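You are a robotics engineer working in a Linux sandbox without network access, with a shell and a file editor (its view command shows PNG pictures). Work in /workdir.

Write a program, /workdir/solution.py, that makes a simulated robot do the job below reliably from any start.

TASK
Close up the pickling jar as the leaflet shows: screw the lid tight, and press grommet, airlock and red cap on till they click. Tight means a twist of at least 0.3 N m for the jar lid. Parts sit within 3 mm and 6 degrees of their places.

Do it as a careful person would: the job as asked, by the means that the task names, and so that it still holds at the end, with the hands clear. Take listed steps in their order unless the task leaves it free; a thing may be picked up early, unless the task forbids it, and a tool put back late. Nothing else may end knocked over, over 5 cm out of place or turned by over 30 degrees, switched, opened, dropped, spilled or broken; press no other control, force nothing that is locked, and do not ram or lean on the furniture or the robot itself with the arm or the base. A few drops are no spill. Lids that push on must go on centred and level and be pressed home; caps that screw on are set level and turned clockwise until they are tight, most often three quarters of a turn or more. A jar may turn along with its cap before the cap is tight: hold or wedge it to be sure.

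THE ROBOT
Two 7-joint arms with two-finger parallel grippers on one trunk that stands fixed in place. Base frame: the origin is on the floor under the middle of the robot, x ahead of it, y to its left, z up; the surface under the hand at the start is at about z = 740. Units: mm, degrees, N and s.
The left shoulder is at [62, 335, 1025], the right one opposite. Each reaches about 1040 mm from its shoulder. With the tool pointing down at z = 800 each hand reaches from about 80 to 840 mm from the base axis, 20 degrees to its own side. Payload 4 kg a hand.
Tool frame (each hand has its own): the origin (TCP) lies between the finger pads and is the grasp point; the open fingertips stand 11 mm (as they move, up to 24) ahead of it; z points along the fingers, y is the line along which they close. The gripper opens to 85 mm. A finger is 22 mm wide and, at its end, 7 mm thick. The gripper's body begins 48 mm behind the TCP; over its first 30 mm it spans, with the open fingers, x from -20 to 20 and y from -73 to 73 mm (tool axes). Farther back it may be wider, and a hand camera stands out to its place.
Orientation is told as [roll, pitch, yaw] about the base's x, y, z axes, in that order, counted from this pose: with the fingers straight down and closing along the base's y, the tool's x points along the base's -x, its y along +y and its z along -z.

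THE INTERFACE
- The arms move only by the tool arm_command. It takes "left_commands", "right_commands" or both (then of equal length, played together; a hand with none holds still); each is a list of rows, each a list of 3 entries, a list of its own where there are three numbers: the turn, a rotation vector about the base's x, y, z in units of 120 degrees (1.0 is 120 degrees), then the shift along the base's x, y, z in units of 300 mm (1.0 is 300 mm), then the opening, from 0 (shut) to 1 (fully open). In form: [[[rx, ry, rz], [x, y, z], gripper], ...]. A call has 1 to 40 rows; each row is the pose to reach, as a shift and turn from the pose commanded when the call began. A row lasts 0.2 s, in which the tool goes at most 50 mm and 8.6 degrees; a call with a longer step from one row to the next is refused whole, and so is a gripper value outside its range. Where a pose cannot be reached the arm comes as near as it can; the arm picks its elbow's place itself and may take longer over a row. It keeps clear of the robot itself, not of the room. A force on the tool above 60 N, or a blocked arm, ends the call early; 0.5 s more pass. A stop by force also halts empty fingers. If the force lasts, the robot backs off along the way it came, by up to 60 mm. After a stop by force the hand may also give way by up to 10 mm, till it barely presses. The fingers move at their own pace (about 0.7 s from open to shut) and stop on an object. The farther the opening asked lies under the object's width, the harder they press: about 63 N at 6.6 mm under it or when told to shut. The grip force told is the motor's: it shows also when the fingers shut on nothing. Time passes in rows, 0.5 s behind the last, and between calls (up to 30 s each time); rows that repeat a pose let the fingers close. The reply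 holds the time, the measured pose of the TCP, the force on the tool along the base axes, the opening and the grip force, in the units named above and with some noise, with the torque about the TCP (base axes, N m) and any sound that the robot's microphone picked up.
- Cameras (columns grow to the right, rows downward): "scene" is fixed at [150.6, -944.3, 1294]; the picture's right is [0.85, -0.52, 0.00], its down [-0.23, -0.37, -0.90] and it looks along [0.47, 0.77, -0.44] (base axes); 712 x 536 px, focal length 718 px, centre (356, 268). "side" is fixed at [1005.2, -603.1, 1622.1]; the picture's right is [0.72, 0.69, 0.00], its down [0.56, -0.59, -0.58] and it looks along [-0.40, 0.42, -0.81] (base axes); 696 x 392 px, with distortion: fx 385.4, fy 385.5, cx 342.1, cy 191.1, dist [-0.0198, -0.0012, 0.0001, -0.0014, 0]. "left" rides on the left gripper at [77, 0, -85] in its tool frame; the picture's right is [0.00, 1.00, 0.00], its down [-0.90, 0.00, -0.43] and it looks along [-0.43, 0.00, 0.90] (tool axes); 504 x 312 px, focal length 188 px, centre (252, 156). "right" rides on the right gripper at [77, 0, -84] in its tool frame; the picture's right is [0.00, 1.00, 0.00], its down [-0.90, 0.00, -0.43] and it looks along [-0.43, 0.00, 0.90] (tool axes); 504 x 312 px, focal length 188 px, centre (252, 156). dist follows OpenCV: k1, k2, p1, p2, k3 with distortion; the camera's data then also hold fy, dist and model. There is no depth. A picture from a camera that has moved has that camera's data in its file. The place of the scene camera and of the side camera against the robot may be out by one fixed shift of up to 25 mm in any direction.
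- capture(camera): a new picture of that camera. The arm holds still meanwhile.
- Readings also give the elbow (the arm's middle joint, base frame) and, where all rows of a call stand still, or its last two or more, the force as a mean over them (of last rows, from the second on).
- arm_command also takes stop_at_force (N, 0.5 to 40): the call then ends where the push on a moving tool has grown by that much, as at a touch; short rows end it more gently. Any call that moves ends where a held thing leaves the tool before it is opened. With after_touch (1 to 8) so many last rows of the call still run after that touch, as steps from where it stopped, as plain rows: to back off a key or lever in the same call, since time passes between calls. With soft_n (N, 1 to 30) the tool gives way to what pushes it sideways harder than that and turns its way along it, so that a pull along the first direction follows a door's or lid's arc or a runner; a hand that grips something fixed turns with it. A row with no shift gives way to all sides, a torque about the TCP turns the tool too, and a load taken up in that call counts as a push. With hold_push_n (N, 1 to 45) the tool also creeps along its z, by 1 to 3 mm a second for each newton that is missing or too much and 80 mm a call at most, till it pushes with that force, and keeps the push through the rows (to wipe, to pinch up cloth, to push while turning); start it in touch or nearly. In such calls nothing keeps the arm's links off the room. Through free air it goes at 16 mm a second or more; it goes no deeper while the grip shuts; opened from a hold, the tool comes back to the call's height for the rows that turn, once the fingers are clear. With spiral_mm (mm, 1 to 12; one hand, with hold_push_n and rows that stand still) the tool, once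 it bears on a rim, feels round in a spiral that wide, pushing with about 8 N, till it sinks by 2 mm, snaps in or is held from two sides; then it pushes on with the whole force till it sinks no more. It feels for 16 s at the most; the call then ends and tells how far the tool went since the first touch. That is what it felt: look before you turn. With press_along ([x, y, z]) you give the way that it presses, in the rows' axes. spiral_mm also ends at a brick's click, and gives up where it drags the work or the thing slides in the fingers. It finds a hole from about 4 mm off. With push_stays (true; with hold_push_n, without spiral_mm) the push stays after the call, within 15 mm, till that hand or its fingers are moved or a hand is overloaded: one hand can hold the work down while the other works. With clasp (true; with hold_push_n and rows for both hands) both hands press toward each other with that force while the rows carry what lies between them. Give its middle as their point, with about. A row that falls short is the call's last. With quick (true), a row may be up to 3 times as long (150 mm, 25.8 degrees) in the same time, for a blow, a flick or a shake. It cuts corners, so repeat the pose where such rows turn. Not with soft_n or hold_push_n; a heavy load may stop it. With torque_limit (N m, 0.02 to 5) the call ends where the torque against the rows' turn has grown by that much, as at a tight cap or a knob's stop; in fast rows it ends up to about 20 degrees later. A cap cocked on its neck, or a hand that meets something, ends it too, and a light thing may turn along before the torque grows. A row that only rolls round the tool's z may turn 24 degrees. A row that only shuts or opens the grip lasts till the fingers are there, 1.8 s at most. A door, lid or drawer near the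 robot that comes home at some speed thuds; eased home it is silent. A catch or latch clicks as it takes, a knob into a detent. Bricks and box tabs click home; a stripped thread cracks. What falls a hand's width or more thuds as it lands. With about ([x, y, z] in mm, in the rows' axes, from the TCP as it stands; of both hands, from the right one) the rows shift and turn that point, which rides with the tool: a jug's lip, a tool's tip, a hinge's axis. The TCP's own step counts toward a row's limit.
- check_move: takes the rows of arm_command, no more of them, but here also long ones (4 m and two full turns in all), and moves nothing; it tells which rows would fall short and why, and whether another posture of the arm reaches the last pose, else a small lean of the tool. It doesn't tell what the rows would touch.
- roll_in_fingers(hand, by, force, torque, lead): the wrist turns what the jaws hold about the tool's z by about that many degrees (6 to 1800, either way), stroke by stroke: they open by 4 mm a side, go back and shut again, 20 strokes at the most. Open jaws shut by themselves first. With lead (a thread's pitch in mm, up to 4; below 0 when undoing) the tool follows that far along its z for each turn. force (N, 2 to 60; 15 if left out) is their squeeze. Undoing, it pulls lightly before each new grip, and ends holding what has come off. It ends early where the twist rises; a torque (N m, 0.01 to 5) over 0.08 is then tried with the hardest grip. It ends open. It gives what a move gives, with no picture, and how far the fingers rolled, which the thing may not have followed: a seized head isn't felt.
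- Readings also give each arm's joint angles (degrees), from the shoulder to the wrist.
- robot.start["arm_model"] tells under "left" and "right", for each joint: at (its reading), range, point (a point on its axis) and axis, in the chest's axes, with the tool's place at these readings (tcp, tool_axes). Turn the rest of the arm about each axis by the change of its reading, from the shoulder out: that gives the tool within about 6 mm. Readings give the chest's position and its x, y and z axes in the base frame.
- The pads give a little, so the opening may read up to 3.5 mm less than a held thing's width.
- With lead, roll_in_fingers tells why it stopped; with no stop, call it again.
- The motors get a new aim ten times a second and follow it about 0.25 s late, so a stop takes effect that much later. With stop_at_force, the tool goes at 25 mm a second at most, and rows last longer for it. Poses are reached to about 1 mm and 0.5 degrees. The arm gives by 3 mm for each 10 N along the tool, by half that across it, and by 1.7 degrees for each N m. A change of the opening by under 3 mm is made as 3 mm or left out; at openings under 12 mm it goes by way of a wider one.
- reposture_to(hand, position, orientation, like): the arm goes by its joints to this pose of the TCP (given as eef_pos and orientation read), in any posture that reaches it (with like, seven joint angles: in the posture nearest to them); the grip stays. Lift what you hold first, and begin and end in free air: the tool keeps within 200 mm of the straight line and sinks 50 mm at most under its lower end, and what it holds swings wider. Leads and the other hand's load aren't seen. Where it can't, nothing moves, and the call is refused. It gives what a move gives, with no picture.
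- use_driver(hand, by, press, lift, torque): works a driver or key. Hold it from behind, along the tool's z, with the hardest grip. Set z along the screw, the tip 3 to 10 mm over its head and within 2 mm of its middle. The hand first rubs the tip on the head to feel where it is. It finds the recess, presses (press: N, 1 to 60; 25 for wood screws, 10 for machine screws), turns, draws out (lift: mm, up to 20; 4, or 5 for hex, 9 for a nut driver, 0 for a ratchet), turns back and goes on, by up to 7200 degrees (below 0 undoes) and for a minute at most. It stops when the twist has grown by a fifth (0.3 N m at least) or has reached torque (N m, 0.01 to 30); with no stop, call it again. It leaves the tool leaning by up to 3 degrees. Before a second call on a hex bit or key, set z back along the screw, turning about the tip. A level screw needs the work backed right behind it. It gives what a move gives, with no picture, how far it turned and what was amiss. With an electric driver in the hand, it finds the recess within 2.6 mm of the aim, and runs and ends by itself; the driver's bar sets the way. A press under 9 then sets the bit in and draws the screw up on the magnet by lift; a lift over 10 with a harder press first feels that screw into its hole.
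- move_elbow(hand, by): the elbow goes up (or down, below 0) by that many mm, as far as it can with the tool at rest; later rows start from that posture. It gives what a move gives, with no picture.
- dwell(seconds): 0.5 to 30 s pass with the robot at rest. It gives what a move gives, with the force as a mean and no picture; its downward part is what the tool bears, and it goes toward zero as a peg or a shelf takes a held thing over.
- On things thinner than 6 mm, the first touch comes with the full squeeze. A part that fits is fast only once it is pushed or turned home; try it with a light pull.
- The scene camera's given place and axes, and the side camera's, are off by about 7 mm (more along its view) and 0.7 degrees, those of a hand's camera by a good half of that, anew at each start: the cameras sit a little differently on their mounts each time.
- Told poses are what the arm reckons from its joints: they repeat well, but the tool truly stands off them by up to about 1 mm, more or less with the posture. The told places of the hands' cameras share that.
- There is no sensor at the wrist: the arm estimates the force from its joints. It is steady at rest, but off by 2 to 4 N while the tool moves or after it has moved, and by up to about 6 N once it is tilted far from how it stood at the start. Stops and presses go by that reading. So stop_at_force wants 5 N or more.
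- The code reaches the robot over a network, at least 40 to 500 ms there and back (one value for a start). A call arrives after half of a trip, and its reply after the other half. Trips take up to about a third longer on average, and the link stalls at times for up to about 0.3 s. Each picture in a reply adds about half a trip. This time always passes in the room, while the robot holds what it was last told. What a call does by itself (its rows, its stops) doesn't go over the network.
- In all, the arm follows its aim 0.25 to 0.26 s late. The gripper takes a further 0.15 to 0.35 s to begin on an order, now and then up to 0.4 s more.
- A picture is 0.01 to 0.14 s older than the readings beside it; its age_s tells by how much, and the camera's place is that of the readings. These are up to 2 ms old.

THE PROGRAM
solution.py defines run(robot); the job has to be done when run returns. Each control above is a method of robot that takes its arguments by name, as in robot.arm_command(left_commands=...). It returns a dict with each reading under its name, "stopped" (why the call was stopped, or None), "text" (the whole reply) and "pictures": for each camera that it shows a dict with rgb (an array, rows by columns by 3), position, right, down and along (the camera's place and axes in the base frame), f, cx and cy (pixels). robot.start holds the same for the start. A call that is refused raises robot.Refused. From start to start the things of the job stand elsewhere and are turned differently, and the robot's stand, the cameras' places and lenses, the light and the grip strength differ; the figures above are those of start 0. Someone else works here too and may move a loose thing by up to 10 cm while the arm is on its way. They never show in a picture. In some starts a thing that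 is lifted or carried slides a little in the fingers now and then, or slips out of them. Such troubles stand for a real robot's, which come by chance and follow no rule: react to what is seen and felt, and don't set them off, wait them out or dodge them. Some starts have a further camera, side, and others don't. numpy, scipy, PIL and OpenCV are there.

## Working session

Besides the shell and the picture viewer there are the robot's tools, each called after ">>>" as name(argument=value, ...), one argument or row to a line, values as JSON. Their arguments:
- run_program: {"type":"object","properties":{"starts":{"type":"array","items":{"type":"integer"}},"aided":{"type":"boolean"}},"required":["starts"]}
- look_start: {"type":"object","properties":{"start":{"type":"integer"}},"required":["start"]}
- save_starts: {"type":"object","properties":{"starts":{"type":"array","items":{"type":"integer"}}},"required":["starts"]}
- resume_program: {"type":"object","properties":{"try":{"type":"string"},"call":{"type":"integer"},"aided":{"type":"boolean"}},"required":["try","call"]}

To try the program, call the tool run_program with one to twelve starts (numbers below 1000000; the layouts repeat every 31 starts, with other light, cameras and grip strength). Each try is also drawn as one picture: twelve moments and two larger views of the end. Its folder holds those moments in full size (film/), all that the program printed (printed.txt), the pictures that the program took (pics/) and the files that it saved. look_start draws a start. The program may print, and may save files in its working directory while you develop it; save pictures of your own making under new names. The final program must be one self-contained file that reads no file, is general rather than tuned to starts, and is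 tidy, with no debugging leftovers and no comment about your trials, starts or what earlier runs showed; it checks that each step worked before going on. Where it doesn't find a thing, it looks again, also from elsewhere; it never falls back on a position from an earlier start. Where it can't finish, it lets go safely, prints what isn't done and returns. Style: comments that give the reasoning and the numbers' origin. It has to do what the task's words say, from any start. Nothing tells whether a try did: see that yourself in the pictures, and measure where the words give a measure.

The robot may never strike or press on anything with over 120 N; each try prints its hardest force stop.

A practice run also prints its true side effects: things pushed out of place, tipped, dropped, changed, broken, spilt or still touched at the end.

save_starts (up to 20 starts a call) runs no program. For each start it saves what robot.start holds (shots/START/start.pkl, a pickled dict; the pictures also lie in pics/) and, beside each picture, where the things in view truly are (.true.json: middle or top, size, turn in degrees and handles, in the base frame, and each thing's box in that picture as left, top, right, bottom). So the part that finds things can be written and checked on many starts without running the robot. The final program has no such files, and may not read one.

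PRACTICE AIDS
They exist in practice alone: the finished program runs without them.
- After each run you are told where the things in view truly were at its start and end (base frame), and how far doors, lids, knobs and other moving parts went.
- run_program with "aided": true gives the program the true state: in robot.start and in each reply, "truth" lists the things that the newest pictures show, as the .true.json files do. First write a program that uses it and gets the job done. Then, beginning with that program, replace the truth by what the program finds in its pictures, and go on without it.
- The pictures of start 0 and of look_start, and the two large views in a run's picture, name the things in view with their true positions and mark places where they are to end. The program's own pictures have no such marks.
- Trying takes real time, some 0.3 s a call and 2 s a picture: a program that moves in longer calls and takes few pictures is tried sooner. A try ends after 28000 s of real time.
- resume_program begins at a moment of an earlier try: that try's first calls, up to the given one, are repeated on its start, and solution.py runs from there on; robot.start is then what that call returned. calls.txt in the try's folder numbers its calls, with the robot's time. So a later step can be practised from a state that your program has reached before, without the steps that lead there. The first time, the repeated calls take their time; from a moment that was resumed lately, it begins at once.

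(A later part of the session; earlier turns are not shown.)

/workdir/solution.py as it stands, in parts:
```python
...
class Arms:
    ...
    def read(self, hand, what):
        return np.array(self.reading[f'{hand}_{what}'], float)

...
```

View /workdir/v/a.png

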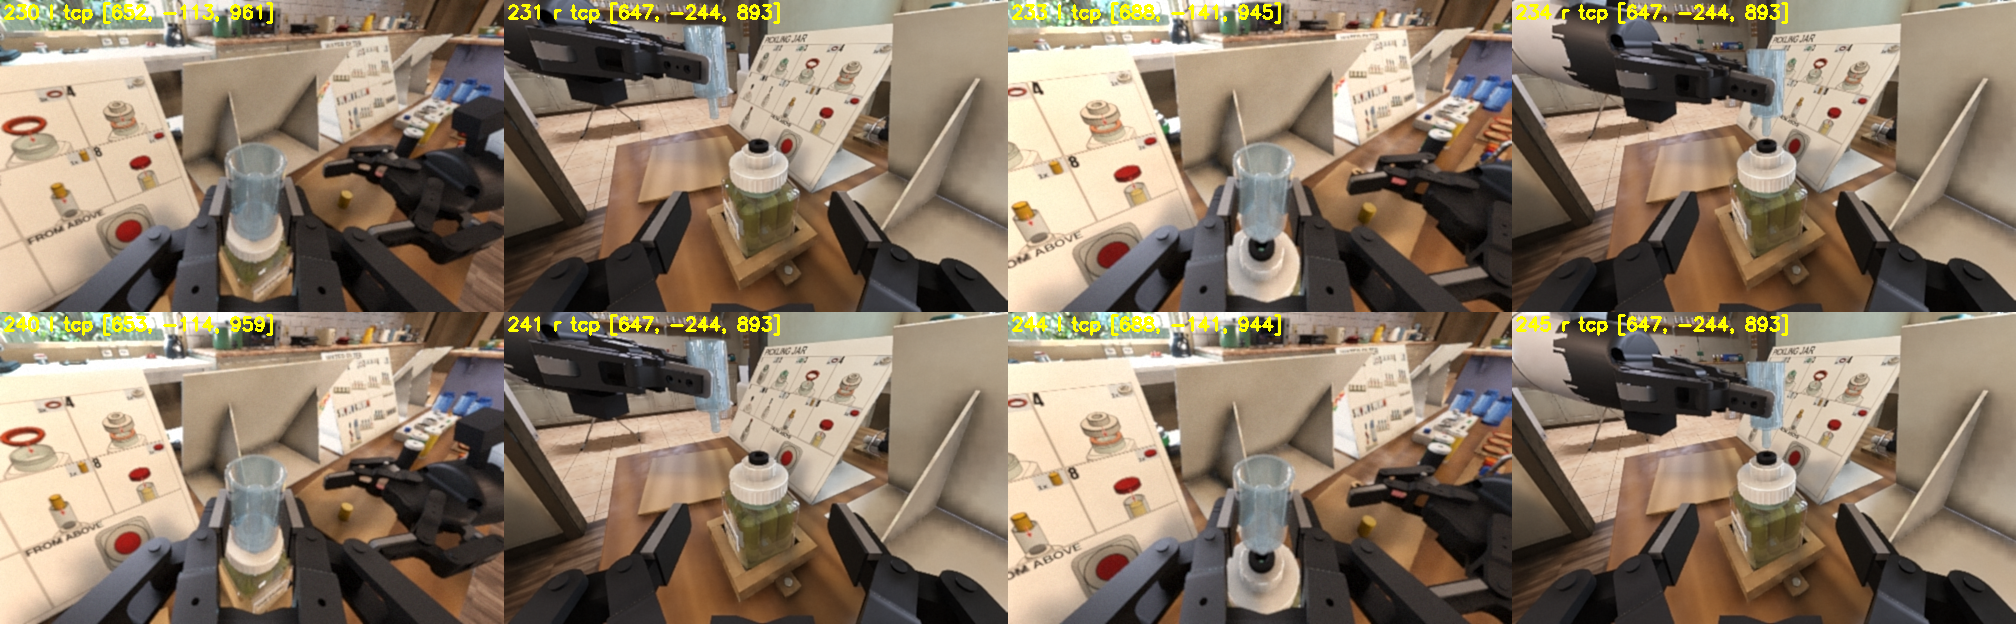

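```bash
cd /workdir; awk '{printf "%s:%s:%.1f ", $1, substr($4,1,3), $2-p; p=$2}' runs/038_start312137/calls.txt | tr ' ' '\n' | sed -n 190,300p | tr '\n' ' '; echo; echo; awk '{printf "%s:%s:%.1f ", $1, substr($4,1,3), $2-p; p=$2}' runs/038_start759862/calls.txt | tr ' ' '\n' | sed -n 240,300p | tr '\n' ' '; echo; grep -h 'set_in airlock' runs/0{19,21,22,30}_*/dbg.txt | awk '{print $6}' | tr '\n' ' '; echo; grep -B32 -A1 'set_in airlock' runs/030_start156748/dbg.txt | cut -c1-170
```

```text
190:arm:1.0 191:arm:2.4 192:arm:1.4 193:arm:6.0 194:arm:5.7 195:cap:0.1 196:cap:0.1 197:arm:2.3 198:cap:0.1 199:cap:0.1 200:arm:1.3 201:arm:1.2 202:arm:2.3 203:arm:2.6 204:arm:2.0 205:cap:0.1 206:cap:0.1 207:arm:2.2 208:cap:0.1 209:cap:0.1 210:arm:1.3 211:arm:0.9 212:arm:2.2 213:arm:2.4 214:arm:1.9 215:cap:0.1 216:cap:0.1 217:arm:2.3 218:cap:0.1 219:cap:0.1 220:arm:1.2 221:arm:1.0 222:arm:1.8 223:arm:1.6 224:arm:1.6 225:arm:2.0 226:cap:0.0 227:cap:0.1 228:arm:2.3 229:cap:0.1 230:cap:0.1 231:arm:1.3 232:arm:1.0 233:arm:2.1 234:arm:2.2 235:arm:2.0 236:cap:0.1 237:cap:0.1 238:arm:2.3 239:cap:0.0 240:cap:0.2 241:arm:1.2 242:arm:1.0 243:arm:1.9 244:arm:2.0 245:arm:2.6 246:arm:2.0 247:cap:0.0 248:cap:0.1 249:arm:2.3 250:cap:0.1 251:cap:0.1 252:arm:1.3 253:arm:1.0 254:arm:1.8 255:arm:1.8 256:arm:1.6 257:arm:5.2 258:arm:5.1 259:arm:2.8 260:arm:1.2 261:arm:1.2 262:arm:1.6 263:arm:4.4 264:rep:5.7 265:arm:4.2 266:cap:0.1 267:arm:3.1 268:cap:0.1 269:che:0.6 270:arm:3.0 271:cap:0.0 272:arm:1.1 273:arm:2.4 274:arm:1.9 275:arm:4.4 276:arm:5.2 277:cap:0.0 278:cap:0.1 279:arm:2.3 280:cap:0.1 281:cap:0.1 282:arm:1.2 283:arm:1.0 284:arm:3.2 285:arm:1.6 286:arm:1.5 287:cap:0.1 288:cap:0.1 289:arm:6.6 290:rep:4.8 291:arm:5.2 292:arm:4.7 293:arm:6.0 294:arm:0.9 295:arm:1.6 296:arm:1.2 297:arm:1.2 298:arm:1.1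 299:arm:1.2 300:arm:1.2 

240:arm:5.4 241:cap:0.2 242:cap:0.4 243:arm:2.4 244:cap:0.2 245:cap:0.4 246:arm:1.5 247:arm:1.3 248:arm:2.0 249:arm:1.7 250:arm:1.7 251:arm:2.1 252:cap:0.3 253:cap:0.3 254:arm:2.5 255:cap:0.2 256:cap:0.3 257:arm:1.5 258:arm:1.1 259:arm:2.0 260:arm:1.7 261:arm:1.7 262:arm:2.2 263:cap:0.2 264:cap:0.4 265:arm:2.5 266:cap:0.3 267:cap:0.3 268:arm:1.6 269:arm:1.1 270:arm:1.9 271:arm:1.7 272:arm:1.7 273:arm:2.2 274:cap:0.2 275:cap:0.4 276:arm:2.5 277:cap:0.2 278:cap:0.4 279:arm:1.6 280:arm:1.1 281:arm:3.2 282:arm:1.7 283:arm:1.7 284:cap:0.3 285:cap:0.3 286:arm:4.7 287:arm:1.9 288:arm:1.2 289:arm:1.7 290:arm:1.3 291:arm:1.4 292:arm:1.3 293:arm:1.4 294:arm:1.3 295:arm:1.4 296:arm:1.3 297:arm:1.3 298:arm:1.5 299:arm:5.9 300:arm:3.4 
1.7 1.2 2.2 2.1 2.0 1.8 2.5 1.3 3.5 3.0 2.2 1.3 2.3 2.2 1.7 2.9 1.9 2.0 2.5 2.1 2.2 1.4 1.3 1.9 2.6 2.3 1.8 1.9 2.9 1.5 2.0 1.4 2.0 1.5 1.6 1.2 1.2 1.0 2.3 2.2 -1.4 3.1 1.6 2.2 1.7 
347s #174   . l 23 [390.2,435.6,980.7] [0.1,15.1,-179.9] F [3.2,-0.3,1.1] Tz -0.09 w 85.2 0.0 q [17,-1,41,122,-8,44,28] 
351s #175   . r 10 [567.5,-167.7,839.6] [-0.1,9.8,-176.1] F [0.2,-0.7,-0.9] Tz -0.01 w 85.2 0.1 q [-9,47,-47,95,50,50,-54] 
354s #177   . r 12 [586.9,-428.4,839.6] [0.0,9.9,-176.0] F [-0.3,1.4,-1.1] Tz -0.21 w 85.2 0.1 q [-42,49,-52,94,49,50,-23] 
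354s #178 located right 2 airlock [638.1,-293.5,758.1] tilt 79.1 sup 0.46 
354s #179 grasp right cost 3.2 slant 70 lean 9 twist -65 open 47.5 w 33.5
360s #180   . r 16 [648.7,-310.6,824.7] [-0.1,-8.8,118.6] F [-1.0,-0.7,-2.6] Tz 0.06 w 47.1 0.1 q [-19,59,-39,65,26,69,-77] 
362s #182   . r 2 [646.2,-309.6,814.8] [0.5,-8.8,118.0] F [0.2,-0.5,-1.1] Tz -0.11 w 47.1 0.0 q [-19,59,-38,65,26,69,-78] 
364s #183   . r 9 [644.2,-303.5,774.9] [-0.1,-8.8,118.6] F [-0.8,0.8,-1.1] Tz -0.05 w 47.1 0.0 q [-18,62,-37,68,27,63,-78] 
366s #184   . r 1 [644.1,-304.0,774.8] [-0.1,-8.8,118.6] F [-0.8,1.3,-1.5] Tz -0.05 w 33.6 47.0 q [-18,62,-37,68,27,63,-78] 
366s #184 take True w 33.6 f 47.0 [-9.5,0.0,18.4]
372s #185   . r 25 [647.1,-179.3,964.8] [-0.7,69.8,-152.8] F [2.2,0.7,-2.9] Tz -0.45 w 33.6 47.2 q [0,35,-3,128,29,-54,-8] 
377s #186   . l 23 [645.4,-57.4,893.5] [-3.8,84.9,116.3] F [0.8,-3.7,4.3] Tz 0.19 w 85.2 0.0 q [22,62,9,104,-136,80,165] 
377s #188 line_up grommet rim [699.6,-150.9,854.4] true None side [-0.3,-0.5,0.6] sup 0.00 0.72
377s #188 refit 2 airlock [658.5,-173.2,950.6] tilt 1.0 sup 0.28 tool [-9.0,0.0,17.0] 70.7
380s #189   . r 7 [688.3,-156.5,947.3] [0.4,70.8,-151.5] F [2.7,0.6,-1.1] Tz -0.24 w 33.6 46.5 q [3,40,-3,121,26,-53,-7] 
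380s #191 line_up grommet rim [699.6,-150.9,854.4] true None side [-0.3,-0.4,0.5] sup 0.00 0.71
380s #191 refit 2 airlock [700.2,-150.2,932.9] tilt 0.2 sup 0.28 tool [-9.1,0.0,17.5] 71.0
382s #192   . r 2 [687.6,-157.6,943.7] [0.3,70.8,-151.6] F [3.1,1.3,-0.9] Tz -0.37 w 33.6 47.0 q [3,41,-3,121,26,-53,-6] 
383s #193   . r 2 [687.9,-157.4,942.6] [-0.7,71.2,-152.5] F [3.4,1.4,-1.1] Tz -0.31 w 33.6 47.1 q [3,41,-3,121,26,-54,-6] 
385s #194   . r 12 [687.9,-157.3,935.8] [-0.5,71.3,-152.2] F [3.6,0.6,-0.8] Tz -0.22 w 33.6 46.7 q [3,42,-3,121,26,-56,-6] {'stopped': 'stopped in row 6 (right hand): the
387s #195   . r 10 [687.6,-157.2,935.9] [0.8,71.4,-151.4] F [3.1,0.6,-3.0] Tz -0.32 w 33.6 46.4 q [3,42,-3,122,25,-56,-5] {'stopped': 'stopped in row 5 (right hand): the 
389s #196   . r 5 [687.8,-157.6,948.3] [-0.1,71.1,-152.4] F [3.2,0.6,-4.6] Tz -0.42 w 33.6 46.7 q [3,40,-4,121,26,-53,-6] 
391s #197   . r 7 [647.6,-178.0,963.2] [-0.2,71.1,-152.0] F [4.0,2.3,-0.4] Tz -0.45 w 33.6 46.9 q [-0,36,-4,129,29,-56,-6] 
391s #199 line_up grommet rim [699.6,-150.9,854.4] true None side [-0.3,-0.5,0.6] sup 0.00 0.74
391s #199 refit 2 airlock [659.2,-171.8,949.2] tilt 0.9 sup 0.25 tool [-8.9,-0.0,17.0] 70.2
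394s #200   . r 7 [688.4,-156.5,947.8] [0.6,70.1,-151.5] F [0.7,0.4,-1.6] Tz -0.31 w 33.6 46.6 q [3,40,-4,121,26,-51,-6] 
394s #202 line_up grommet rim [699.6,-150.9,854.4] true None side [-0.4,-0.4,0.4] sup 0.00 0.78
394s #202 refit 2 airlock [700.1,-150.3,933.2] tilt 1.1 sup 0.30 tool [-9.2,0.0,17.4] 71.2
396s #203   . r 2 [688.1,-157.8,943.0] [-0.3,71.2,-152.3] F [2.1,0.5,0.0] Tz -0.29 w 33.6 46.8 q [2,41,-4,121,26,-54,-6] 
397s #204   . r 2 [686.9,-157.0,943.4] [-0.2,71.2,-152.3] F [2.6,0.4,-0.9] Tz -0.26 w 33.6 47.5 q [2,41,-4,122,25,-54,-6] 
401s #205   . r 13 [687.7,-157.1,916.0] [-0.2,71.2,-152.2] F [1.1,-0.2,0.6] Tz -0.32 w 33.6 46.9 q [3,45,-4,121,24,-58,-4] {'stopped': 'stopped in row 13 (right hand): th
402s #206   . r 2 [687.6,-156.9,915.9] [0.8,71.3,-151.1] F [0.9,0.5,4.2] Tz -0.35 w 33.6 46.3 q [3,45,-3,121,24,-58,-3] 
402s #206 set_in airlock gap 1.6 F [0.9,0.5,4.2]
404s #207   . r 1 [687.5,-157.0,915.8] [0.8,71.3,-151.2] F [1.4,0.0,-0.3] Tz -0.35 w 45.3 0.0 q [3,45,-3,122,24,-58,-3] 
```

```bash
cd /workdir; cmp solution.py final_v11.py && echo same; diff final_v9.py solution.py; grep -n -i -E 'trial|earlier run|debug|practice|truth|open\(|pickle\b|TODO' solution.py; python - <<'E'
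import ast,re
s=open('solution.py').read(); t=ast.parse(s)
names=[n.name for n in ast.walk(t) if isinstance(n,(ast.FunctionDef,ast.ClassDef))]+[x.id for n in t.body if isinstance(n,ast.Assign) for tg in n.targets for x in ast.walk(tg) if isinstance(x,ast.Name)]
print('unused:',[n for n in names if len(re.findall(r'\b'+n+r'\b',s))<2])
print([x%31 for x in [248367,43693,874829,158235,396680,386284,617000,158249,120919,793984,200139,434121]])
E
ls runs | grep -E 'start(248367|43693|874829|158235|396680|386284|617000|158249|120919|793984|200139|434121)$'
```

```text
same
283c283
<     'grommet': ([(1.2, 8.5, 11.3), (-8.5, 1.2, 7.8)], []),
---
>     'grommet': ([(1.5, 8.3, 11.3), (-7.3, 1.5, 7.6)], []),
474a475,485
> def bore_shade(grommet, view):
>     """How much darker, in logarithms, the bore of the grommet's nearer end is than the rubber round it: up to 1.5."""
>     sign = np.sign((view.place - grommet.centre) @ grommet.axis)
>     face = grommet.centre + sign * half_height('grommet') * grommet.axis
>     uv, depth = view.project(face + np.multiply.outer([0, 1.5, 3, 9 if sign > 0 else 6.3], circle(grommet.axis, 16)))
>     if sign * unit(view.place - face) @ grommet.axis < 0.3 or not view.shows(uv, depth).all():
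>         return 0.0
>     *bore, rubber = view.sample(view.tone, uv)[..., 2]
>     return np.median(rubber) - np.mean(bore)
> 
> 
476c487,490
<     """The fit that best explains the edges, for all the doubt about its pose, tried either way round."""
---
>     """The fit that best explains the edges, for all the doubt about its pose, tried either way round.
> 
>     The grommet's outline is nearly a ball's, so its bore is heeded too.
>     """
478c492,493
<         return body.support + UPRIGHT_ODDS.get(body.name, 0.015) * (body.axis[2] > 0.9) - doubt(body)
---
>         bore = np.mean([bore_shade(body, view) for view in views]) if body.name == 'grommet' else 0
>         return body.support + 0.1 * bore + UPRIGHT_ODDS.get(body.name, 0.015) * (body.axis[2] > 0.9) - doubt(body)
485c500,508
<     """The part at a spot on the table or on an 8 mm board: on either end, or on its side if it is slim."""
---
>     """The part at a spot on the table or on an 8 mm board: on either end, or on its side if it is slim.
> 
>     On its side the grommet stands on its head's rim like a wheel, or sinks by 21 degrees onto its stem.
>     """
>     def doubt(body):
>         tipped = np.abs(angle(body.axis, UP) - np.array([0, 69, 90, 180])).min() * (name == 'grommet')
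>         afloat = abs(body.heights()[0] - floor - 4.5)
>         return np.clip(0.02 * (afloat - 7.5), 0, 0.2) + np.clip(0.004 * (tipped - 5), 0, 0.1)
> 
490,491c513
<     # The grommet's head is wider than its stem, so it lies at a slope of one in four.
<     axes = [toward(azimuth) + 0.25 * (name == 'grommet') * UP for azimuth in range(0, 360, 20)]
---
>     axes = [toward(azimuth) + 0.2 * (name == 'grommet') * UP for azimuth in range(0, 360, 20)]
494,495c516
<     return likeliest(standing + sorted(lying, key=lambda body: -slide(body, views))[:6], views,
<                      lambda body: np.clip(0.02 * (abs(body.heights()[0] - floor - 4.5) - 7.5), 0, 0.2))
---
>     return likeliest(standing + sorted(lying, key=lambda body: -slide(body, views))[:6], views, doubt)
798c819
<     'grommet': Part('grommet', 21.5, 'lid', 6, Grip(23, 19, (1, 8.5), 0, 80), Grip(16, 12.5, (-1, 8.5), 0.5, 30)),
---
>     'grommet': Part('grommet', 21.5, 'lid', 6, Grip(23, 19, (1, 8.5), 0, 80), Grip(16, 12.5, (-1, 8.5), 0.5, 50)),
975c996,999
<         """Look at a loose part from two sides. Pictures from before somebody moved it are dropped."""
---
>         """Look at a loose part from two sides. Pictures from before somebody moved it are dropped.
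> 
>         One picture leaves its distance 5 mm or more in doubt, so it is the fit to all that has to show in each.
>         """
984,994c1008,1016
<             view = self.look(hand)
<             views.append(view)
<             if not self.still_there(body, view):
<                 views, body = [view], self.find_part(name, [view], around(body.centre, 140))
<             elif len(views) > 1:
<                 body = self.find_part(name, views, around(body.centre, 40))
<             if not body:
<                 self.mistaken.append(self.loose.pop(name))
<                 raise Trouble('it is not where it was seen')
<             self.loose[name] = body
<             if len(views) > 2 or len(views) == 2 and (name != 'cup' or abs(open_end(body, views)) > 0.05):
---
>             views.append(self.look(hand))
>             found = self.find_part(name, views, around(body.centre, 40)) if len(views) > 1 else body
>             if not found or not all(self.still_there(found, view) for view in views):
>                 views = views[-1:]
>                 found = self.find_part(name, views, around(body.centre, 140))
>             if not found:
>                 break
>             self.loose[name] = found
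>             if len(views) > 2 or len(views) == 2 and (name != 'cup' or abs(open_end(found, views)) > 0.05):
996c1018,1019
<         raise Trouble('it does not show twice in the same place')
---
>         self.mistaken.append(self.loose.pop(name))
>         raise Trouble('it does not show again where it was seen')
1212c1235,1239
<         """A part that goes onward to the jar is taken by its wrong end only if there is no other way."""
---
>         """A part that goes onward to the jar is taken by its wrong end only if there is no other way.
> 
>         A grommet on its head is then to be tipped on its side. It topples past 58 degrees, so the fingers come in
>         at their greatest slant, and best across the arm, where the wrist stays bent all through the turn.
>         """
1214c1241,1245
<         return onward and self.grasps(body, [part.top]) or self.grasps(body, [part.top, part.under])
---
>         grasps = onward and self.grasps(body, [part.top]) or self.grasps(body, [part.top, part.under])
>         if onward and grasps and grasps[0].grip is PARTS['grommet'].under:
>             grasps = [grasp._replace(cost=grasp.cost + 30 * (grasp.slant < grasp.grip.slant)
>                                      + max(40 - wrist_bend(grasp.hand, grasp.pose), 0) / 5) for grasp in grasps]
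>         return sorted(grasps, key=lambda grasp: grasp.cost)
1264,1265c1295,1300
<         """Lay the held part in a free place short of the jar; a tall one on its side if the fingers are steeper so."""
<         part = self.held[hand]
---
>         """Lay the held part in a free place short of the jar; a tall one on its side if the fingers are steeper so.
> 
>         The hand leans toward its camera by 30 degrees at most, which keeps that above the board's peg.
>         A grommet held by its stem is laid across the arm, so that joint 7 can bring the hand round to its head.
>         """
>         part, here = self.held[hand], self.arms.pose(hand)
1267c1302,1303
<         lean = (np.degrees(np.arctan2(part.axis[0], -part.axis[2])) + 35) % (90 if tall else 180) - 35
---
>         lean = max((np.degrees(np.arctan2(part.axis[0], -part.axis[2])) + 45) % (90 if tall else 180) - 45, -30)
>         twists = (90, -90) if self.taken[hand].grip is PARTS['grommet'].under else (0,)
1274,1275c1310,1311
<         for spot, doubt in places:
<             axes = leaning(lean, heading(spot - SHOULDERS[hand]))
---
>         for (spot, doubt), twist in product(places, twists):
>             axes = leaning(lean, heading(spot - SHOULDERS[hand]) + twist)
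1280c1316
<             way = norm(pose.place - self.arms.pose(hand).place)
---
>             way = norm(pose.place - here.place) + abs(lean_and_twist(hand, here)[1] - twist)
1593a1630,1631
>         if self.taken[hand].grip is PARTS['grommet'].under:     # 17 mm of soft rubber are too little for two hands
>             raise Trouble('it has to be laid on its side first')
unused: []
[26, 14, 9, 11, 4, 24, 7, 25, 19, 12, 3, 28]
```

```bash
cd /workdir && cmp solution.py final_v11.py && echo same && wc -l solution.py && python -c "import ast;ast.parse(open('solution.py').read());print('parses')" && grep -n "open(\|truth\|pickle\|imwrite" solution.py | head
```

```text
same
1764 solution.py
parses
107:    'pickles': ((-0.12, -0.13, -0.35), (0.10, 0.06, 0.35)),
181:            odds = {'other': 1, 'wood': 2, **({'pickles': 1} if colour == 'neck' else {}), colour: 1}
434:           'airlock': (0, 13, 36, 20), 'cup': (0, 8, 22, 18), 'cap': (0, 15, 24, 10), 'pickles': (0, 34, 70, 56)}
959:        for spot, _ in spots('pickles', views, self.table, WORK_AREA, PATCHES['pickles'])[:1]:
```

>>> run_program(
  starts=[248367,43693,874829,158235,396680,386284,617000,158249,120919,793984,200139,434121],
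  aided=false,
)

```text
start 248367: the program ran to its end; ended at 525 s after 289 calls; force stops 0; side effects: none; picture: runs/039_start248367/film.png
truly, at the start (base frame, mm): glass weight middle [760.0, 17.0, 759.0], turned 179.0 degrees; jar gasket middle [551.0, 6.0, 749.0], turned -70.0 degrees; float cup middle [573.0, -102.0, 756.0], turned 98.0 degrees; jar lid middle [725.0, 148.0, 765.0], turned 4.0 degrees; grommet middle [690.0, -357.0, 756.0], turned -125.0 degrees; airlock middle [751.0, -194.0, 757.0], turned -151.0 degrees; airlock cap middle [663.0, -450.0, 754.0], turned -11.0 degrees; pickling jar middle [700.0, -100.0, 797.0], turned -90.0 degrees; lid board middle [672.0, 119.0, 744.0], turned -93.0 degrees; spout middle [576.0, -625.0, 801.0], turned -90.0 degrees; airlock board middle [680.0, -364.0, 757.0], turned -101.0 degrees; carbon cartridge middle [685.0, -595.0, 785.0], turned -90.0 degrees
truly, at the end (base frame, mm): glass weight middle [699.0, -102.0, 843.0], turned 173.0 degrees; jar gasket middle [700.0, -101.0, 854.0], turned -76.0 degrees; float cup middle [701.0, -101.0, 914.0], turned 96.0 degrees; jar lid middle [700.0, -100.0, 860.0], turned -26.0 degrees; grommet middle [700.0, -100.0, 876.0], turned -96.0 degrees; airlock middle [700.0, -100.0, 901.0], turned -130.0 degrees; airlock cap middle [700.0, -100.0, 938.0], turned 32.0 degrees; spout middle [576.0, -625.0, 801.0], turned -90.0 degrees; airlock board middle [680.0, -364.0, 757.0], turned -101.0 degrees; inlet elbow middle [589.0, -685.0, 766.0], turned -90.0 degrees; carbon cartridge middle [685.0, -595.0, 785.0], turned -90.0 degrees; fittings board middle [595.0, -710.0, 751.0], turned -90.0 degrees; drain stopper middle [595.0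, -740.0, 762.0], turned -90.0 degrees; mineral cartridge middle [695.0, -665.0, 785.0], turned -90.0 degrees
The jar is closed up.

start 43693: the program ran to its end; ended at 610 s after 302 calls; force stops 0; side effects: none; picture: runs/039_start43693/film.png
truly, at the start (base frame, mm): glass weight middle [639.0, -63.0, 759.0], turned -36.0 degrees; jar gasket middle [677.0, 136.0, 753.0], turned 42.0 degrees; float cup middle [569.0, -238.0, 756.0], turned 94.0 degrees; jar lid middle [524.0, 105.0, 761.0], turned -27.0 degrees; grommet middle [746.0, -307.0, 748.0], turned -169.0 degrees; airlock middle [567.0, -535.0, 757.0], turned -155.0 degrees; airlock cap middle [715.0, -574.0, 750.0], turned -32.0 degrees; lid board middle [657.0, 40.0, 744.0], turned -84.0 degrees; airlock board middle [696.0, -456.0, 757.0], turned -90.0 degrees; pickling jar middle [700.0, -200.0, 797.0], turned -90.0 degrees; spout middle [576.0, -725.0, 801.0], turned -90.0 degrees; carbon cartridge middle [685.0, -695.0, 785.0], turned -90.0 degrees
truly, at the end (base frame, mm): glass weight middle [700.0, -199.0, 843.0], turned -43.0 degrees; jar gasket middle [700.0, -200.0, 854.0], turned 34.0 degrees; float cup middle [700.0, -201.0, 914.0], turned 106.0 degrees; jar lid middle [700.0, -200.0, 860.0], turned -57.0 degrees; grommet middle [700.0, -200.0, 877.0], turned -171.0 degrees; airlock middle [700.0, -200.0, 901.0], turned -96.0 degrees; airlock cap middle [700.0, -200.0, 938.0], turned 15.0 degrees; airlock board middle [696.0, -456.0, 757.0], turned -90.0 degrees; spout middle [576.0, -725.0, 801.0], turned -90.0 degrees; pickling jar middle [700.0, -200.0, 797.0], turned -94.0 degrees; carbon cartridge middle [685.0, -695.0, 785.0], turned -90.0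 degrees
The jar is closed up.

start 874829: the program ran to its end; ended at 558 s after 312 calls; force stops 0; side effects: none; picture: runs/039_start874829/film.png
truly, at the start (base frame, mm): glass weight middle [762.0, 186.0, 759.0], turned 147.0 degrees; jar gasket middle [642.0, 180.0, 753.0], turned -104.0 degrees; float cup middle [594.0, -106.0, 756.0], turned -144.0 degrees; jar lid middle [568.0, -24.0, 761.0], turned 164.0 degrees; grommet middle [607.0, -152.0, 748.0], turned 143.0 degrees; airlock middle [511.0, -532.0, 757.0], turned 2.0 degrees; airlock cap middle [561.0, -220.0, 746.0], turned 152.0 degrees; pickling jar middle [700.0, -150.0, 797.0], turned -90.0 degrees; airlock board middle [669.0, -430.0, 757.0], turned -100.0 degrees; lid board middle [674.0, 97.0, 744.0], turned -86.0 degrees
truly, at the end (base frame, mm): glass weight middle [701.0, -151.0, 843.0], turned 121.0 degrees; jar gasket middle [700.0, -151.0, 854.0], turned -122.0 degrees; float cup middle [701.0, -150.0, 914.0], turned -144.0 degrees; jar lid middle [700.0, -150.0, 860.0], turned 152.0 degrees; grommet middle [700.0, -150.0, 877.0], turned 127.0 degrees; airlock middle [700.0, -150.0, 901.0], turned 25.0 degrees; airlock cap middle [700.0, -150.0, 938.0], turned 165.0 degrees; spout middle [576.0, -675.0, 801.0], turned -90.0 degrees; airlock board middle [669.0, -430.0, 757.0], turned -100.0 degrees; carbon cartridge middle [685.0, -645.0, 785.0], turned -90.0 degrees; inlet elbow middle [589.0, -735.0, 766.0], turned -90.0 degrees; fittings board middle [595.0, -760.0, 751.0], turned -90.0 degrees
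gasket: it moved while the hand was on its way
airlock: it moved while the hand was on its way
airlock: it moved while the hand was on its way
The jar is closed up.

start 158235: the program ran to its end; ended at 546 s after 294 calls; force stops 0; side effects: none; picture: runs/039_start158235/film.png
truly, at the start (base frame, mm): glass weight middle [672.0, 49.0, 756.0], turned 120.0 degrees; jar gasket middle [583.0, 219.0, 753.0], turned -106.0 degrees; float cup middle [642.0, -211.0, 756.0], turned 154.0 degrees; jar lid middle [752.0, 193.0, 765.0], turned -95.0 degrees; grommet middle [698.0, -399.0, 756.0], turned 11.0 degrees; airlock middle [606.0, -576.0, 757.0], turned -92.0 degrees; airlock cap middle [718.0, -290.0, 751.0], turned 67.0 degrees; airlock board middle [650.0, -375.0, 757.0], turned -118.0 degrees; pickling jar middle [700.0, -100.0, 797.0], turned -90.0 degrees; spout middle [576.0, -625.0, 801.0], turned -90.0 degrees
truly, at the end (base frame, mm): glass weight middle [701.0, -99.0, 843.0], turned 130.0 degrees; jar gasket middle [700.0, -100.0, 854.0], turned -113.0 degrees; float cup middle [699.0, -100.0, 914.0], turned 170.0 degrees; jar lid middle [700.0, -100.0, 860.0], turned -124.0 degrees; grommet middle [700.0, -100.0, 877.0], turned 39.0 degrees; airlock middle [700.0, -100.0, 901.0], turned 155.0 degrees; airlock cap middle [700.0, -100.0, 938.0], turned 77.0 degrees; spout middle [576.0, -625.0, 801.0], turned -90.0 degrees; airlock board middle [650.0, -375.0, 757.0], turned -118.0 degrees; inlet elbow middle [589.0, -685.0, 766.0], turned -90.0 degrees; carbon cartridge middle [685.0, -595.0, 785.0], turned -90.0 degrees; fittings board middle [595.0, -710.0, 751.0], turned -90.0 degrees; drain stopper middle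 [595.0, -740.0, 762.0], turned -90.0 degrees; mineral cartridge middle [695.0, -665.0, 785.0], turned -90.0 degrees
The jar is closed up.

start 396680: the program ran to its end; ended at 683 s after 341 calls; force stops 0; side effects: none; picture: runs/039_start396680/film.png
truly, at the start (base frame, mm): glass weight middle [565.0, 187.0, 757.0], turned -145.0 degrees; jar gasket middle [567.0, -94.0, 745.0], turned 51.0 degrees; float cup middle [717.0, -246.0, 750.0], turned -10.0 degrees; jar lid middle [733.0, 242.0, 765.0], turned -129.0 degrees; grommet middle [543.0, -348.0, 748.0], turned -2.0 degrees; airlock middle [721.0, -464.0, 765.0], turned 50.0 degrees; airlock cap middle [611.0, -297.0, 752.0], turned 178.0 degrees; airlock board middle [696.0, -367.0, 757.0], turned -101.0 degrees; spout middle [576.0, -625.0, 801.0], turned -90.0 degrees; carbon cartridge middle [685.0, -595.0, 785.0], turned -90.0 degrees; pickling jar middle [700.0, -100.0, 797.0], turned -90.0 degrees; lid board middle [673.0, 161.0, 744.0], turned -92.0 degrees; inlet elbow middle [589.0, -685.0, 766.0], turned -90.0 degrees; mineral cartridge middle [695.0, -665.0, 785.0], turned -90.0 degrees
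truly, at the end (base frame, mm): glass weight middle [699.0, -99.0, 843.0], turned 173.0 degrees; jar gasket middle [700.0, -101.0, 854.0], turned 58.0 degrees; float cup middle [700.0, -100.0, 914.0], turned -25.0 degrees; jar lid middle [700.0, -100.0, 860.0], turned -150.0 degrees; grommet middle [700.0, -100.0, 876.0], turned 45.0 degrees; airlock middle [700.0, -100.0, 901.0], turned -147.0 degrees; airlock cap middle [700.0, -100.0, 938.0], turned -157.0 degrees; spout middle [576.0, -625.0, 801.0], turned -90.0 degrees; inlet elbow middle [589.0, -685.0, 766.0], turned -90.0 degrees; carbon cartridge middle [685.0, -595.0, 785.0], turned -90.0 degrees; airlock board middle [700.0, -361.0, 757.0], turned -99.0 degrees; fittings board middle [595.0, -710.0, 751.0], turned -90.0 degrees; drain stopper middle [595.0, -740.0, 762.0], turned -90.0 degrees; mineral cartridge middle [695.0, -665.0, 785.0], turned -90.0 degrees
lid: the lid slipped out of the fingers
grommet: the fingers closed to 19 mm without it
The jar is closed up.

start 386284: the program ran to its end; ended at 640 s after 287 calls; force stops 0; side effects: none; picture: runs/039_start386284/film.png
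truly, at the start (base frame, mm): glass weight middle [691.0, 235.0, 759.0], turned 170.0 degrees; jar gasket middle [585.0, 48.0, 753.0], turned 121.0 degrees; float cup middle [587.0, -225.0, 756.0], turned 53.0 degrees; jar lid middle [746.0, 58.0, 765.0], turned 130.0 degrees; grommet middle [735.0, -363.0, 756.0], turned 97.0 degrees; airlock middle [724.0, -272.0, 764.0], turned -177.0 degrees; airlock cap middle [577.0, -43.0, 746.0], turned 24.0 degrees; lid board middle [657.0, 133.0, 744.0], turned -84.0 degrees
truly, at the end (base frame, mm): glass weight middle [699.0, -100.0, 843.0], turned 147.0 degrees; jar gasket middle [700.0, -100.0, 854.0], turned 112.0 degrees; float cup middle [701.0, -101.0, 914.0], turned 58.0 degrees; jar lid middle [700.0, -100.0, 860.0], turned 119.0 degrees; grommet middle [700.0, -100.0, 877.0], turned 127.0 degrees; airlock middle [700.0, -100.0, 901.0], turned -126.0 degrees; airlock cap middle [700.0, -100.0, 938.0], turned 18.0 degrees; spout middle [576.0, -625.0, 801.0], turned -90.0 degrees; inlet elbow middle [589.0, -685.0, 766.0], turned -90.0 degrees; airlock board middle [686.0, -369.0, 757.0], turned -91.0 degrees; carbon cartridge middle [685.0, -595.0, 785.0], turned -90.0 degrees; fittings board middle [595.0, -710.0, 751.0], turned -90.0 degrees; drain stopper middle [595.0, -740.0, 762.0], turned -90.0 degrees; mineral cartridge middle [695.0, -665.0, 785.0], turned -90.0 degrees
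The jar is closed up.

start 617000: the program ran to its end; ended at 627 s after 291 calls; force stops 0; side effects: none; picture: runs/039_start617000/film.png
truly, at the start (base frame, mm): glass weight middle [552.0, 148.0, 759.0], turned -46.0 degrees; jar gasket middle [627.0, 271.0, 751.0], turned -120.0 degrees; float cup middle [767.0, -198.0, 756.0], turned -173.0 degrees; jar lid middle [719.0, 18.0, 761.0], turned 28.0 degrees; grommet middle [746.0, -479.0, 748.0], turned -1.0 degrees; airlock middle [558.0, -358.0, 757.0], turned -40.0 degrees; airlock cap middle [543.0, -206.0, 746.0], turned 170.0 degrees; spout middle [576.0, -625.0, 801.0], turned -90.0 degrees; airlock board middle [670.0, -330.0, 757.0], turned -90.0 degrees; carbon cartridge middle [685.0, -595.0, 785.0], turned -90.0 degrees; lid board middle [629.0, 151.0, 744.0], turned -91.0 degrees; inlet elbow middle [589.0, -685.0, 766.0], turned -90.0 degrees; mineral cartridge middle [695.0, -665.0, 785.0], turned -90.0 degrees; pickling jar middle [700.0, -100.0, 797.0], turned -90.0 degrees; fittings board middle [595.0, -710.0, 751.0], turned -90.0 degrees; drain stopper middle [595.0, -740.0, 762.0], turned -90.0 degrees
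truly, at the end (base frame, mm): glass weight middle [700.0, -101.0, 843.0], turned -66.0 degrees; jar gasket middle [700.0, -101.0, 854.0], turned 174.0 degrees; float cup middle [699.0, -100.0, 914.0], turned 178.0 degrees; jar lid middle [700.0, -100.0, 860.0], turned 24.0 degrees; grommet middle [700.0, -100.0, 877.0], turned 42.0 degrees; airlock middle [700.0, -100.0, 901.0], turned -153.0 degrees; airlock cap middle [700.0, -100.0, 938.0], turned -177.0 degrees; spout middle [576.0, -625.0, 801.0], turned -90.0 degrees; airlock board middle [670.0, -330.0, 757.0], turned -90.0 degrees; inlet elbow middle [589.0, -685.0, 766.0], turned -90.0 degrees; carbon cartridge middle [685.0, -595.0, 785.0], turned -90.0 degrees; fittings board middle [595.0, -710.0, 751.0], turned -90.0 degrees; drain stopper middle [595.0, -740.0, 762.0], turned -90.0 degrees; mineral cartridge middle [695.0, -665.0, 785.0], turned -90.0 degrees; lid board middle [629.0, 151.0, 744.0], turned -91.0 degrees
The jar is closed up.

start 158249: the program ran to its end; ended at 651 s after 311 calls; force stops 0; side effects: none; picture: runs/039_start158249/film.png
truly, at the start (base frame, mm): glass weight middle [581.0, -114.0, 751.0], turned -26.0 degrees; jar gasket middle [751.0, 89.0, 753.0], turned -132.0 degrees; float cup middle [567.0, -205.0, 750.0], turned -141.0 degrees; jar lid middle [751.0, 203.0, 765.0], turned 125.0 degrees; grommet middle [542.0, -395.0, 748.0], turned -2.0 degrees; airlock middle [736.0, -340.0, 765.0], turned -128.0 degrees; airlock cap middle [748.0, -484.0, 746.0], turned 47.0 degrees; pickling jar middle [700.0, -100.0, 797.0], turned -90.0 degrees; lid board middle [666.0, 138.0, 744.0], turned -82.0 degrees; spout middle [576.0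, -625.0, 801.0], turned -90.0 degrees; pickling jar leaflet middle [923.0, 128.0, 873.0], turned -89.0 degrees; carbon cartridge middle [685.0, -595.0, 785.0], turned -90.0 degrees; inlet elbow middle [589.0, -685.0, 766.0], turned -90.0 degrees; airlock board middle [673.0, -321.0, 757.0], turned -89.0 degrees
truly, at the end (base frame, mm): glass weight middle [700.0, -99.0, 843.0], turned -32.0 degrees; jar gasket middle [700.0, -100.0, 854.0], turned -154.0 degrees; float cup middle [700.0, -101.0, 914.0], turned 47.0 degrees; jar lid middle [700.0, -100.0, 860.0], turned 96.0 degrees; grommet middle [700.0, -100.0, 877.0], turned 28.0 degrees; airlock middle [700.0, -100.0, 901.0], turned -152.0 degrees; airlock cap middle [700.0, -100.0, 938.0], turned 86.0 degrees; spout middle [576.0, -625.0, 801.0], turned -90.0 degrees; airlock board middle [668.0, -319.0, 757.0], turned -89.0 degrees; inlet elbow middle [589.0, -685.0, 766.0], turned -90.0 degrees; carbon cartridge middle [685.0, -595.0, 785.0], turned -90.0 degrees; fittings board middle [595.0, -710.0, 751.0], turned -90.0 degrees; drain stopper middle [595.0, -740.0, 762.0], turned -90.0 degrees; mineral cartridge middle [695.0, -665.0, 785.0], turned -90.0 degrees
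gasket: the fingers closed to 0 mm without it
The jar is closed up.

start 120919: the program ran to its end; ended at 766 s after 384 calls; force stops 0; side effects: none; picture: runs/039_start120919/film.png
truly, at the start (base frame, mm): glass weight middle [751.0, 93.0, 759.0], turned 138.0 degrees; jar gasket middle [535.0, 103.0, 745.0], turned -113.0 degrees; float cup middle [771.0, -468.0, 756.0], turned -63.0 degrees; jar lid middle [728.0, 180.0, 765.0], turned 108.0 degrees; grommet middle [593.0, -70.0, 748.0], turned 76.0 degrees; airlock middle [588.0, -140.0, 757.0], turned 28.0 degrees; airlock cap middle [626.0, -301.0, 754.0], turned 179.0 degrees; lid board middle [654.0, 159.0, 744.0], turned -73.0 degrees; spout middle [576.0, -625.0, 801.0], turned -90.0 degrees; airlock board middle [690.0, -320.0, 757.0], turned -79.0 degrees; pickling jar middle [700.0, -100.0, 797.0], turned -90.0 degrees; carbon cartridge middle [685.0, -595.0, 785.0], turned -90.0 degrees; inlet elbow middle [589.0, -685.0, 766.0], turned -90.0 degrees; mineral cartridge middle [695.0, -665.0, 785.0], turned -90.0 degrees; fittings board middle [595.0, -710.0, 751.0], turned -90.0 degrees
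truly, at the end (base frame, mm): glass weight middle [701.0, -99.0, 843.0], turned 113.0 degrees; jar gasket middle [701.0, -100.0, 854.0], turned -134.0 degrees; float cup middle [701.0, -101.0, 914.0], turned -124.0 degrees; jar lid middle [700.0, -100.0, 860.0], turned 59.0 degrees; grommet middle [700.0, -100.0, 877.0], turned 74.0 degrees; airlock middle [700.0, -100.0, 901.0], turned 131.0 degrees; airlock cap middle [700.0, -100.0, 938.0], turned -154.0 degrees; spout middle [576.0, -625.0, 801.0], turned -90.0 degrees; inlet elbow middle [589.0, -685.0, 766.0], turned -90.0 degrees; carbon cartridge middle [685.0, -595.0, 785.0], turned -90.0 degrees; airlock board middle [691.0, -320.0, 757.0], turned -79.0 degrees; fittings board middle [595.0, -710.0, 751.0], turned -90.0 degrees; drain stopper middle [595.0, -740.0, 762.0], turned -90.0 degrees; mineral cartridge middle [695.0, -665.0, 785.0], turned -90.0 degrees; lid board middle [654.0, 159.0, 744.0], turned -73.0 degrees
float cup: the float cup slipped out of the fingers
The jar is closed up.

start 793984: the program ran to its end; ended at 701 s after 332 calls; force stops 0; side effects: none; picture: runs/039_start793984/film.png
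truly, at the start (base frame, mm): glass weight middle [555.0, 140.0, 755.0], turned 32.0 degrees; jar gasket middle [580.0, -91.0, 745.0], turned 89.0 degrees; float cup middle [549.0, -252.0, 756.0], turned 51.0 degrees; jar lid middle [758.0, 46.0, 765.0], turned 105.0 degrees; grommet middle [552.0, -442.0, 748.0], turned -29.0 degrees; airlock middle [639.0, -293.0, 759.0], turned 166.0 degrees; airlock cap middle [716.0, -318.0, 752.0], turned -169.0 degrees; pickling jar middle [700.0, -150.0, 797.0], turned -90.0 degrees; spout middle [576.0, -675.0, 801.0], turned -90.0 degrees; lid board middle [679.0, 128.0, 744.0], turned -80.0 degrees; carbon cartridge middle [685.0, -645.0, 785.0], turned -90.0 degrees; airlock board middle [714.0, -424.0, 757.0], turned -93.0 degrees; inlet elbow middle [589.0, -735.0, 766.0], turned -90.0 degrees
truly, at the end (base frame, mm): glass weight middle [700.0, -151.0, 843.0], turned -29.0 degrees; jar gasket middle [700.0, -151.0, 854.0], turned 81.0 degrees; float cup middle [701.0, -151.0, 914.0], turned 60.0 degrees; jar lid middle [700.0, -150.0, 860.0], turned 91.0 degrees; grommet middle [700.0, -150.0, 877.0], turned 15.0 degrees; airlock middle [700.0, -150.0, 901.0], turned -142.0 degrees; airlock cap middle [700.0, -150.0, 938.0], turned -95.0 degrees; spout middle [576.0, -675.0, 801.0], turned -90.0 degrees; airlock board middle [714.0, -424.0, 757.0], turned -93.0 degrees; carbon cartridge middle [685.0, -645.0, 785.0], turned -90.0 degrees; inlet elbow middle [589.0, -735.0, 766.0], turned -90.0 degrees; fittings board middle [595.0, -760.0, 751.0], turned -90.0 degrees
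glass weight: it moved while the hand was on its way
red cap: the red cap slipped out of the fingers
The jar is closed up.

start 200139: the program ran to its end; ended at 561 s after 294 calls; force stops 0; side effects: none; picture: runs/039_start200139/film.png
truly, at the start (base frame, mm): glass weight middle [657.0, 287.0, 751.0], turned -120.0 degrees; jar gasket middle [590.0, 133.0, 753.0], turned -88.0 degrees; float cup middle [599.0, -127.0, 756.0], turned 35.0 degrees; jar lid middle [584.0, -26.0, 757.0], turned -33.0 degrees; grommet middle [645.0, -464.0, 756.0], turned 135.0 degrees; airlock middle [583.0, -383.0, 765.0], turned -163.0 degrees; airlock cap middle [715.0, -299.0, 754.0], turned -50.0 degrees; airlock board middle [649.0, -364.0, 757.0], turned -108.0 degrees; pickling jar middle [700.0, -100.0, 797.0], turned -90.0 degrees; lid board middle [659.0, 116.0, 744.0], turned -97.0 degrees; spout middle [576.0, -625.0, 801.0], turned -90.0 degrees
truly, at the end (base frame, mm): glass weight middle [701.0, -101.0, 843.0], turned -155.0 degrees; jar gasket middle [701.0, -100.0, 854.0], turned -110.0 degrees; float cup middle [700.0, -100.0, 914.0], turned -6.0 degrees; jar lid middle [700.0, -100.0, 860.0], turned -47.0 degrees; grommet middle [700.0, -100.0, 877.0], turned 174.0 degrees; airlock middle [700.0, -100.0, 901.0], turned -151.0 degrees; airlock cap middle [700.0, -100.0, 938.0], turned -29.0 degrees; spout middle [576.0, -625.0, 801.0], turned -90.0 degrees; airlock board middle [649.0, -364.0, 757.0], turned -108.0 degrees; inlet elbow middle [589.0, -685.0, 766.0], turned -90.0 degrees; carbon cartridge middle [685.0, -595.0, 785.0], turned -90.0 degrees; fittings board middle [595.0, -710.0, 751.0], turned -90.0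 degrees; drain stopper middle [595.0, -740.0, 762.0], turned -90.0 degrees; mineral cartridge middle [695.0, -665.0, 785.0], turned -90.0 degrees
The jar is closed up.

start 434121: the program ran to its end; ended at 520 s after 283 calls; force stops 0; side effects: none; picture: runs/039_start434121/film.png
truly, at the start (base frame, mm): glass weight middle [579.0, -146.0, 751.0], turned -155.0 degrees; jar gasket middle [562.0, 79.0, 753.0], turned 177.0 degrees; float cup middle [679.0, -87.0, 756.0], turned 172.0 degrees; jar lid middle [558.0, -14.0, 764.0], turned -178.0 degrees; grommet middle [551.0, -223.0, 748.0], turned 12.0 degrees; airlock middle [673.0, -313.0, 765.0], turned 36.0 degrees; airlock cap middle [622.0, -470.0, 754.0], turned -45.0 degrees; lid board middle [651.0, 67.0, 744.0], turned -81.0 degrees; pickling jar middle [700.0, -200.0, 797.0], turned -90.0 degrees; airlock board middle [708.0, -397.0, 757.0], turned -88.0 degrees; spout middle [576.0, -725.0, 801.0], turned -90.0 degrees; pickling jar leaflet middle [901.0, 20.0, 873.0], turned -87.0 degrees
truly, at the end (base frame, mm): glass weight middle [700.0, -200.0, 843.0], turned -145.0 degrees; jar gasket middle [700.0, -200.0, 854.0], turned 153.0 degrees; float cup middle [701.0, -199.0, 914.0], turned -177.0 degrees; jar lid middle [700.0, -200.0, 860.0], turned 161.0 degrees; grommet middle [700.0, -200.0, 877.0], turned 28.0 degrees; airlock middle [700.0, -200.0, 901.0], turned -154.0 degrees; airlock cap middle [700.0, -200.0, 938.0], turned -4.0 degrees; spout middle [576.0, -725.0, 801.0], turned -90.0 degrees; airlock board middle [708.0, -397.0, 757.0], turned -88.0 degrees; pickling jar middle [700.0, -200.0, 797.0], turned -94.0 degrees; carbon cartridge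 middle [685.0, -695.0, 785.0], turned -90.0 degrees
The jar is closed up.
```

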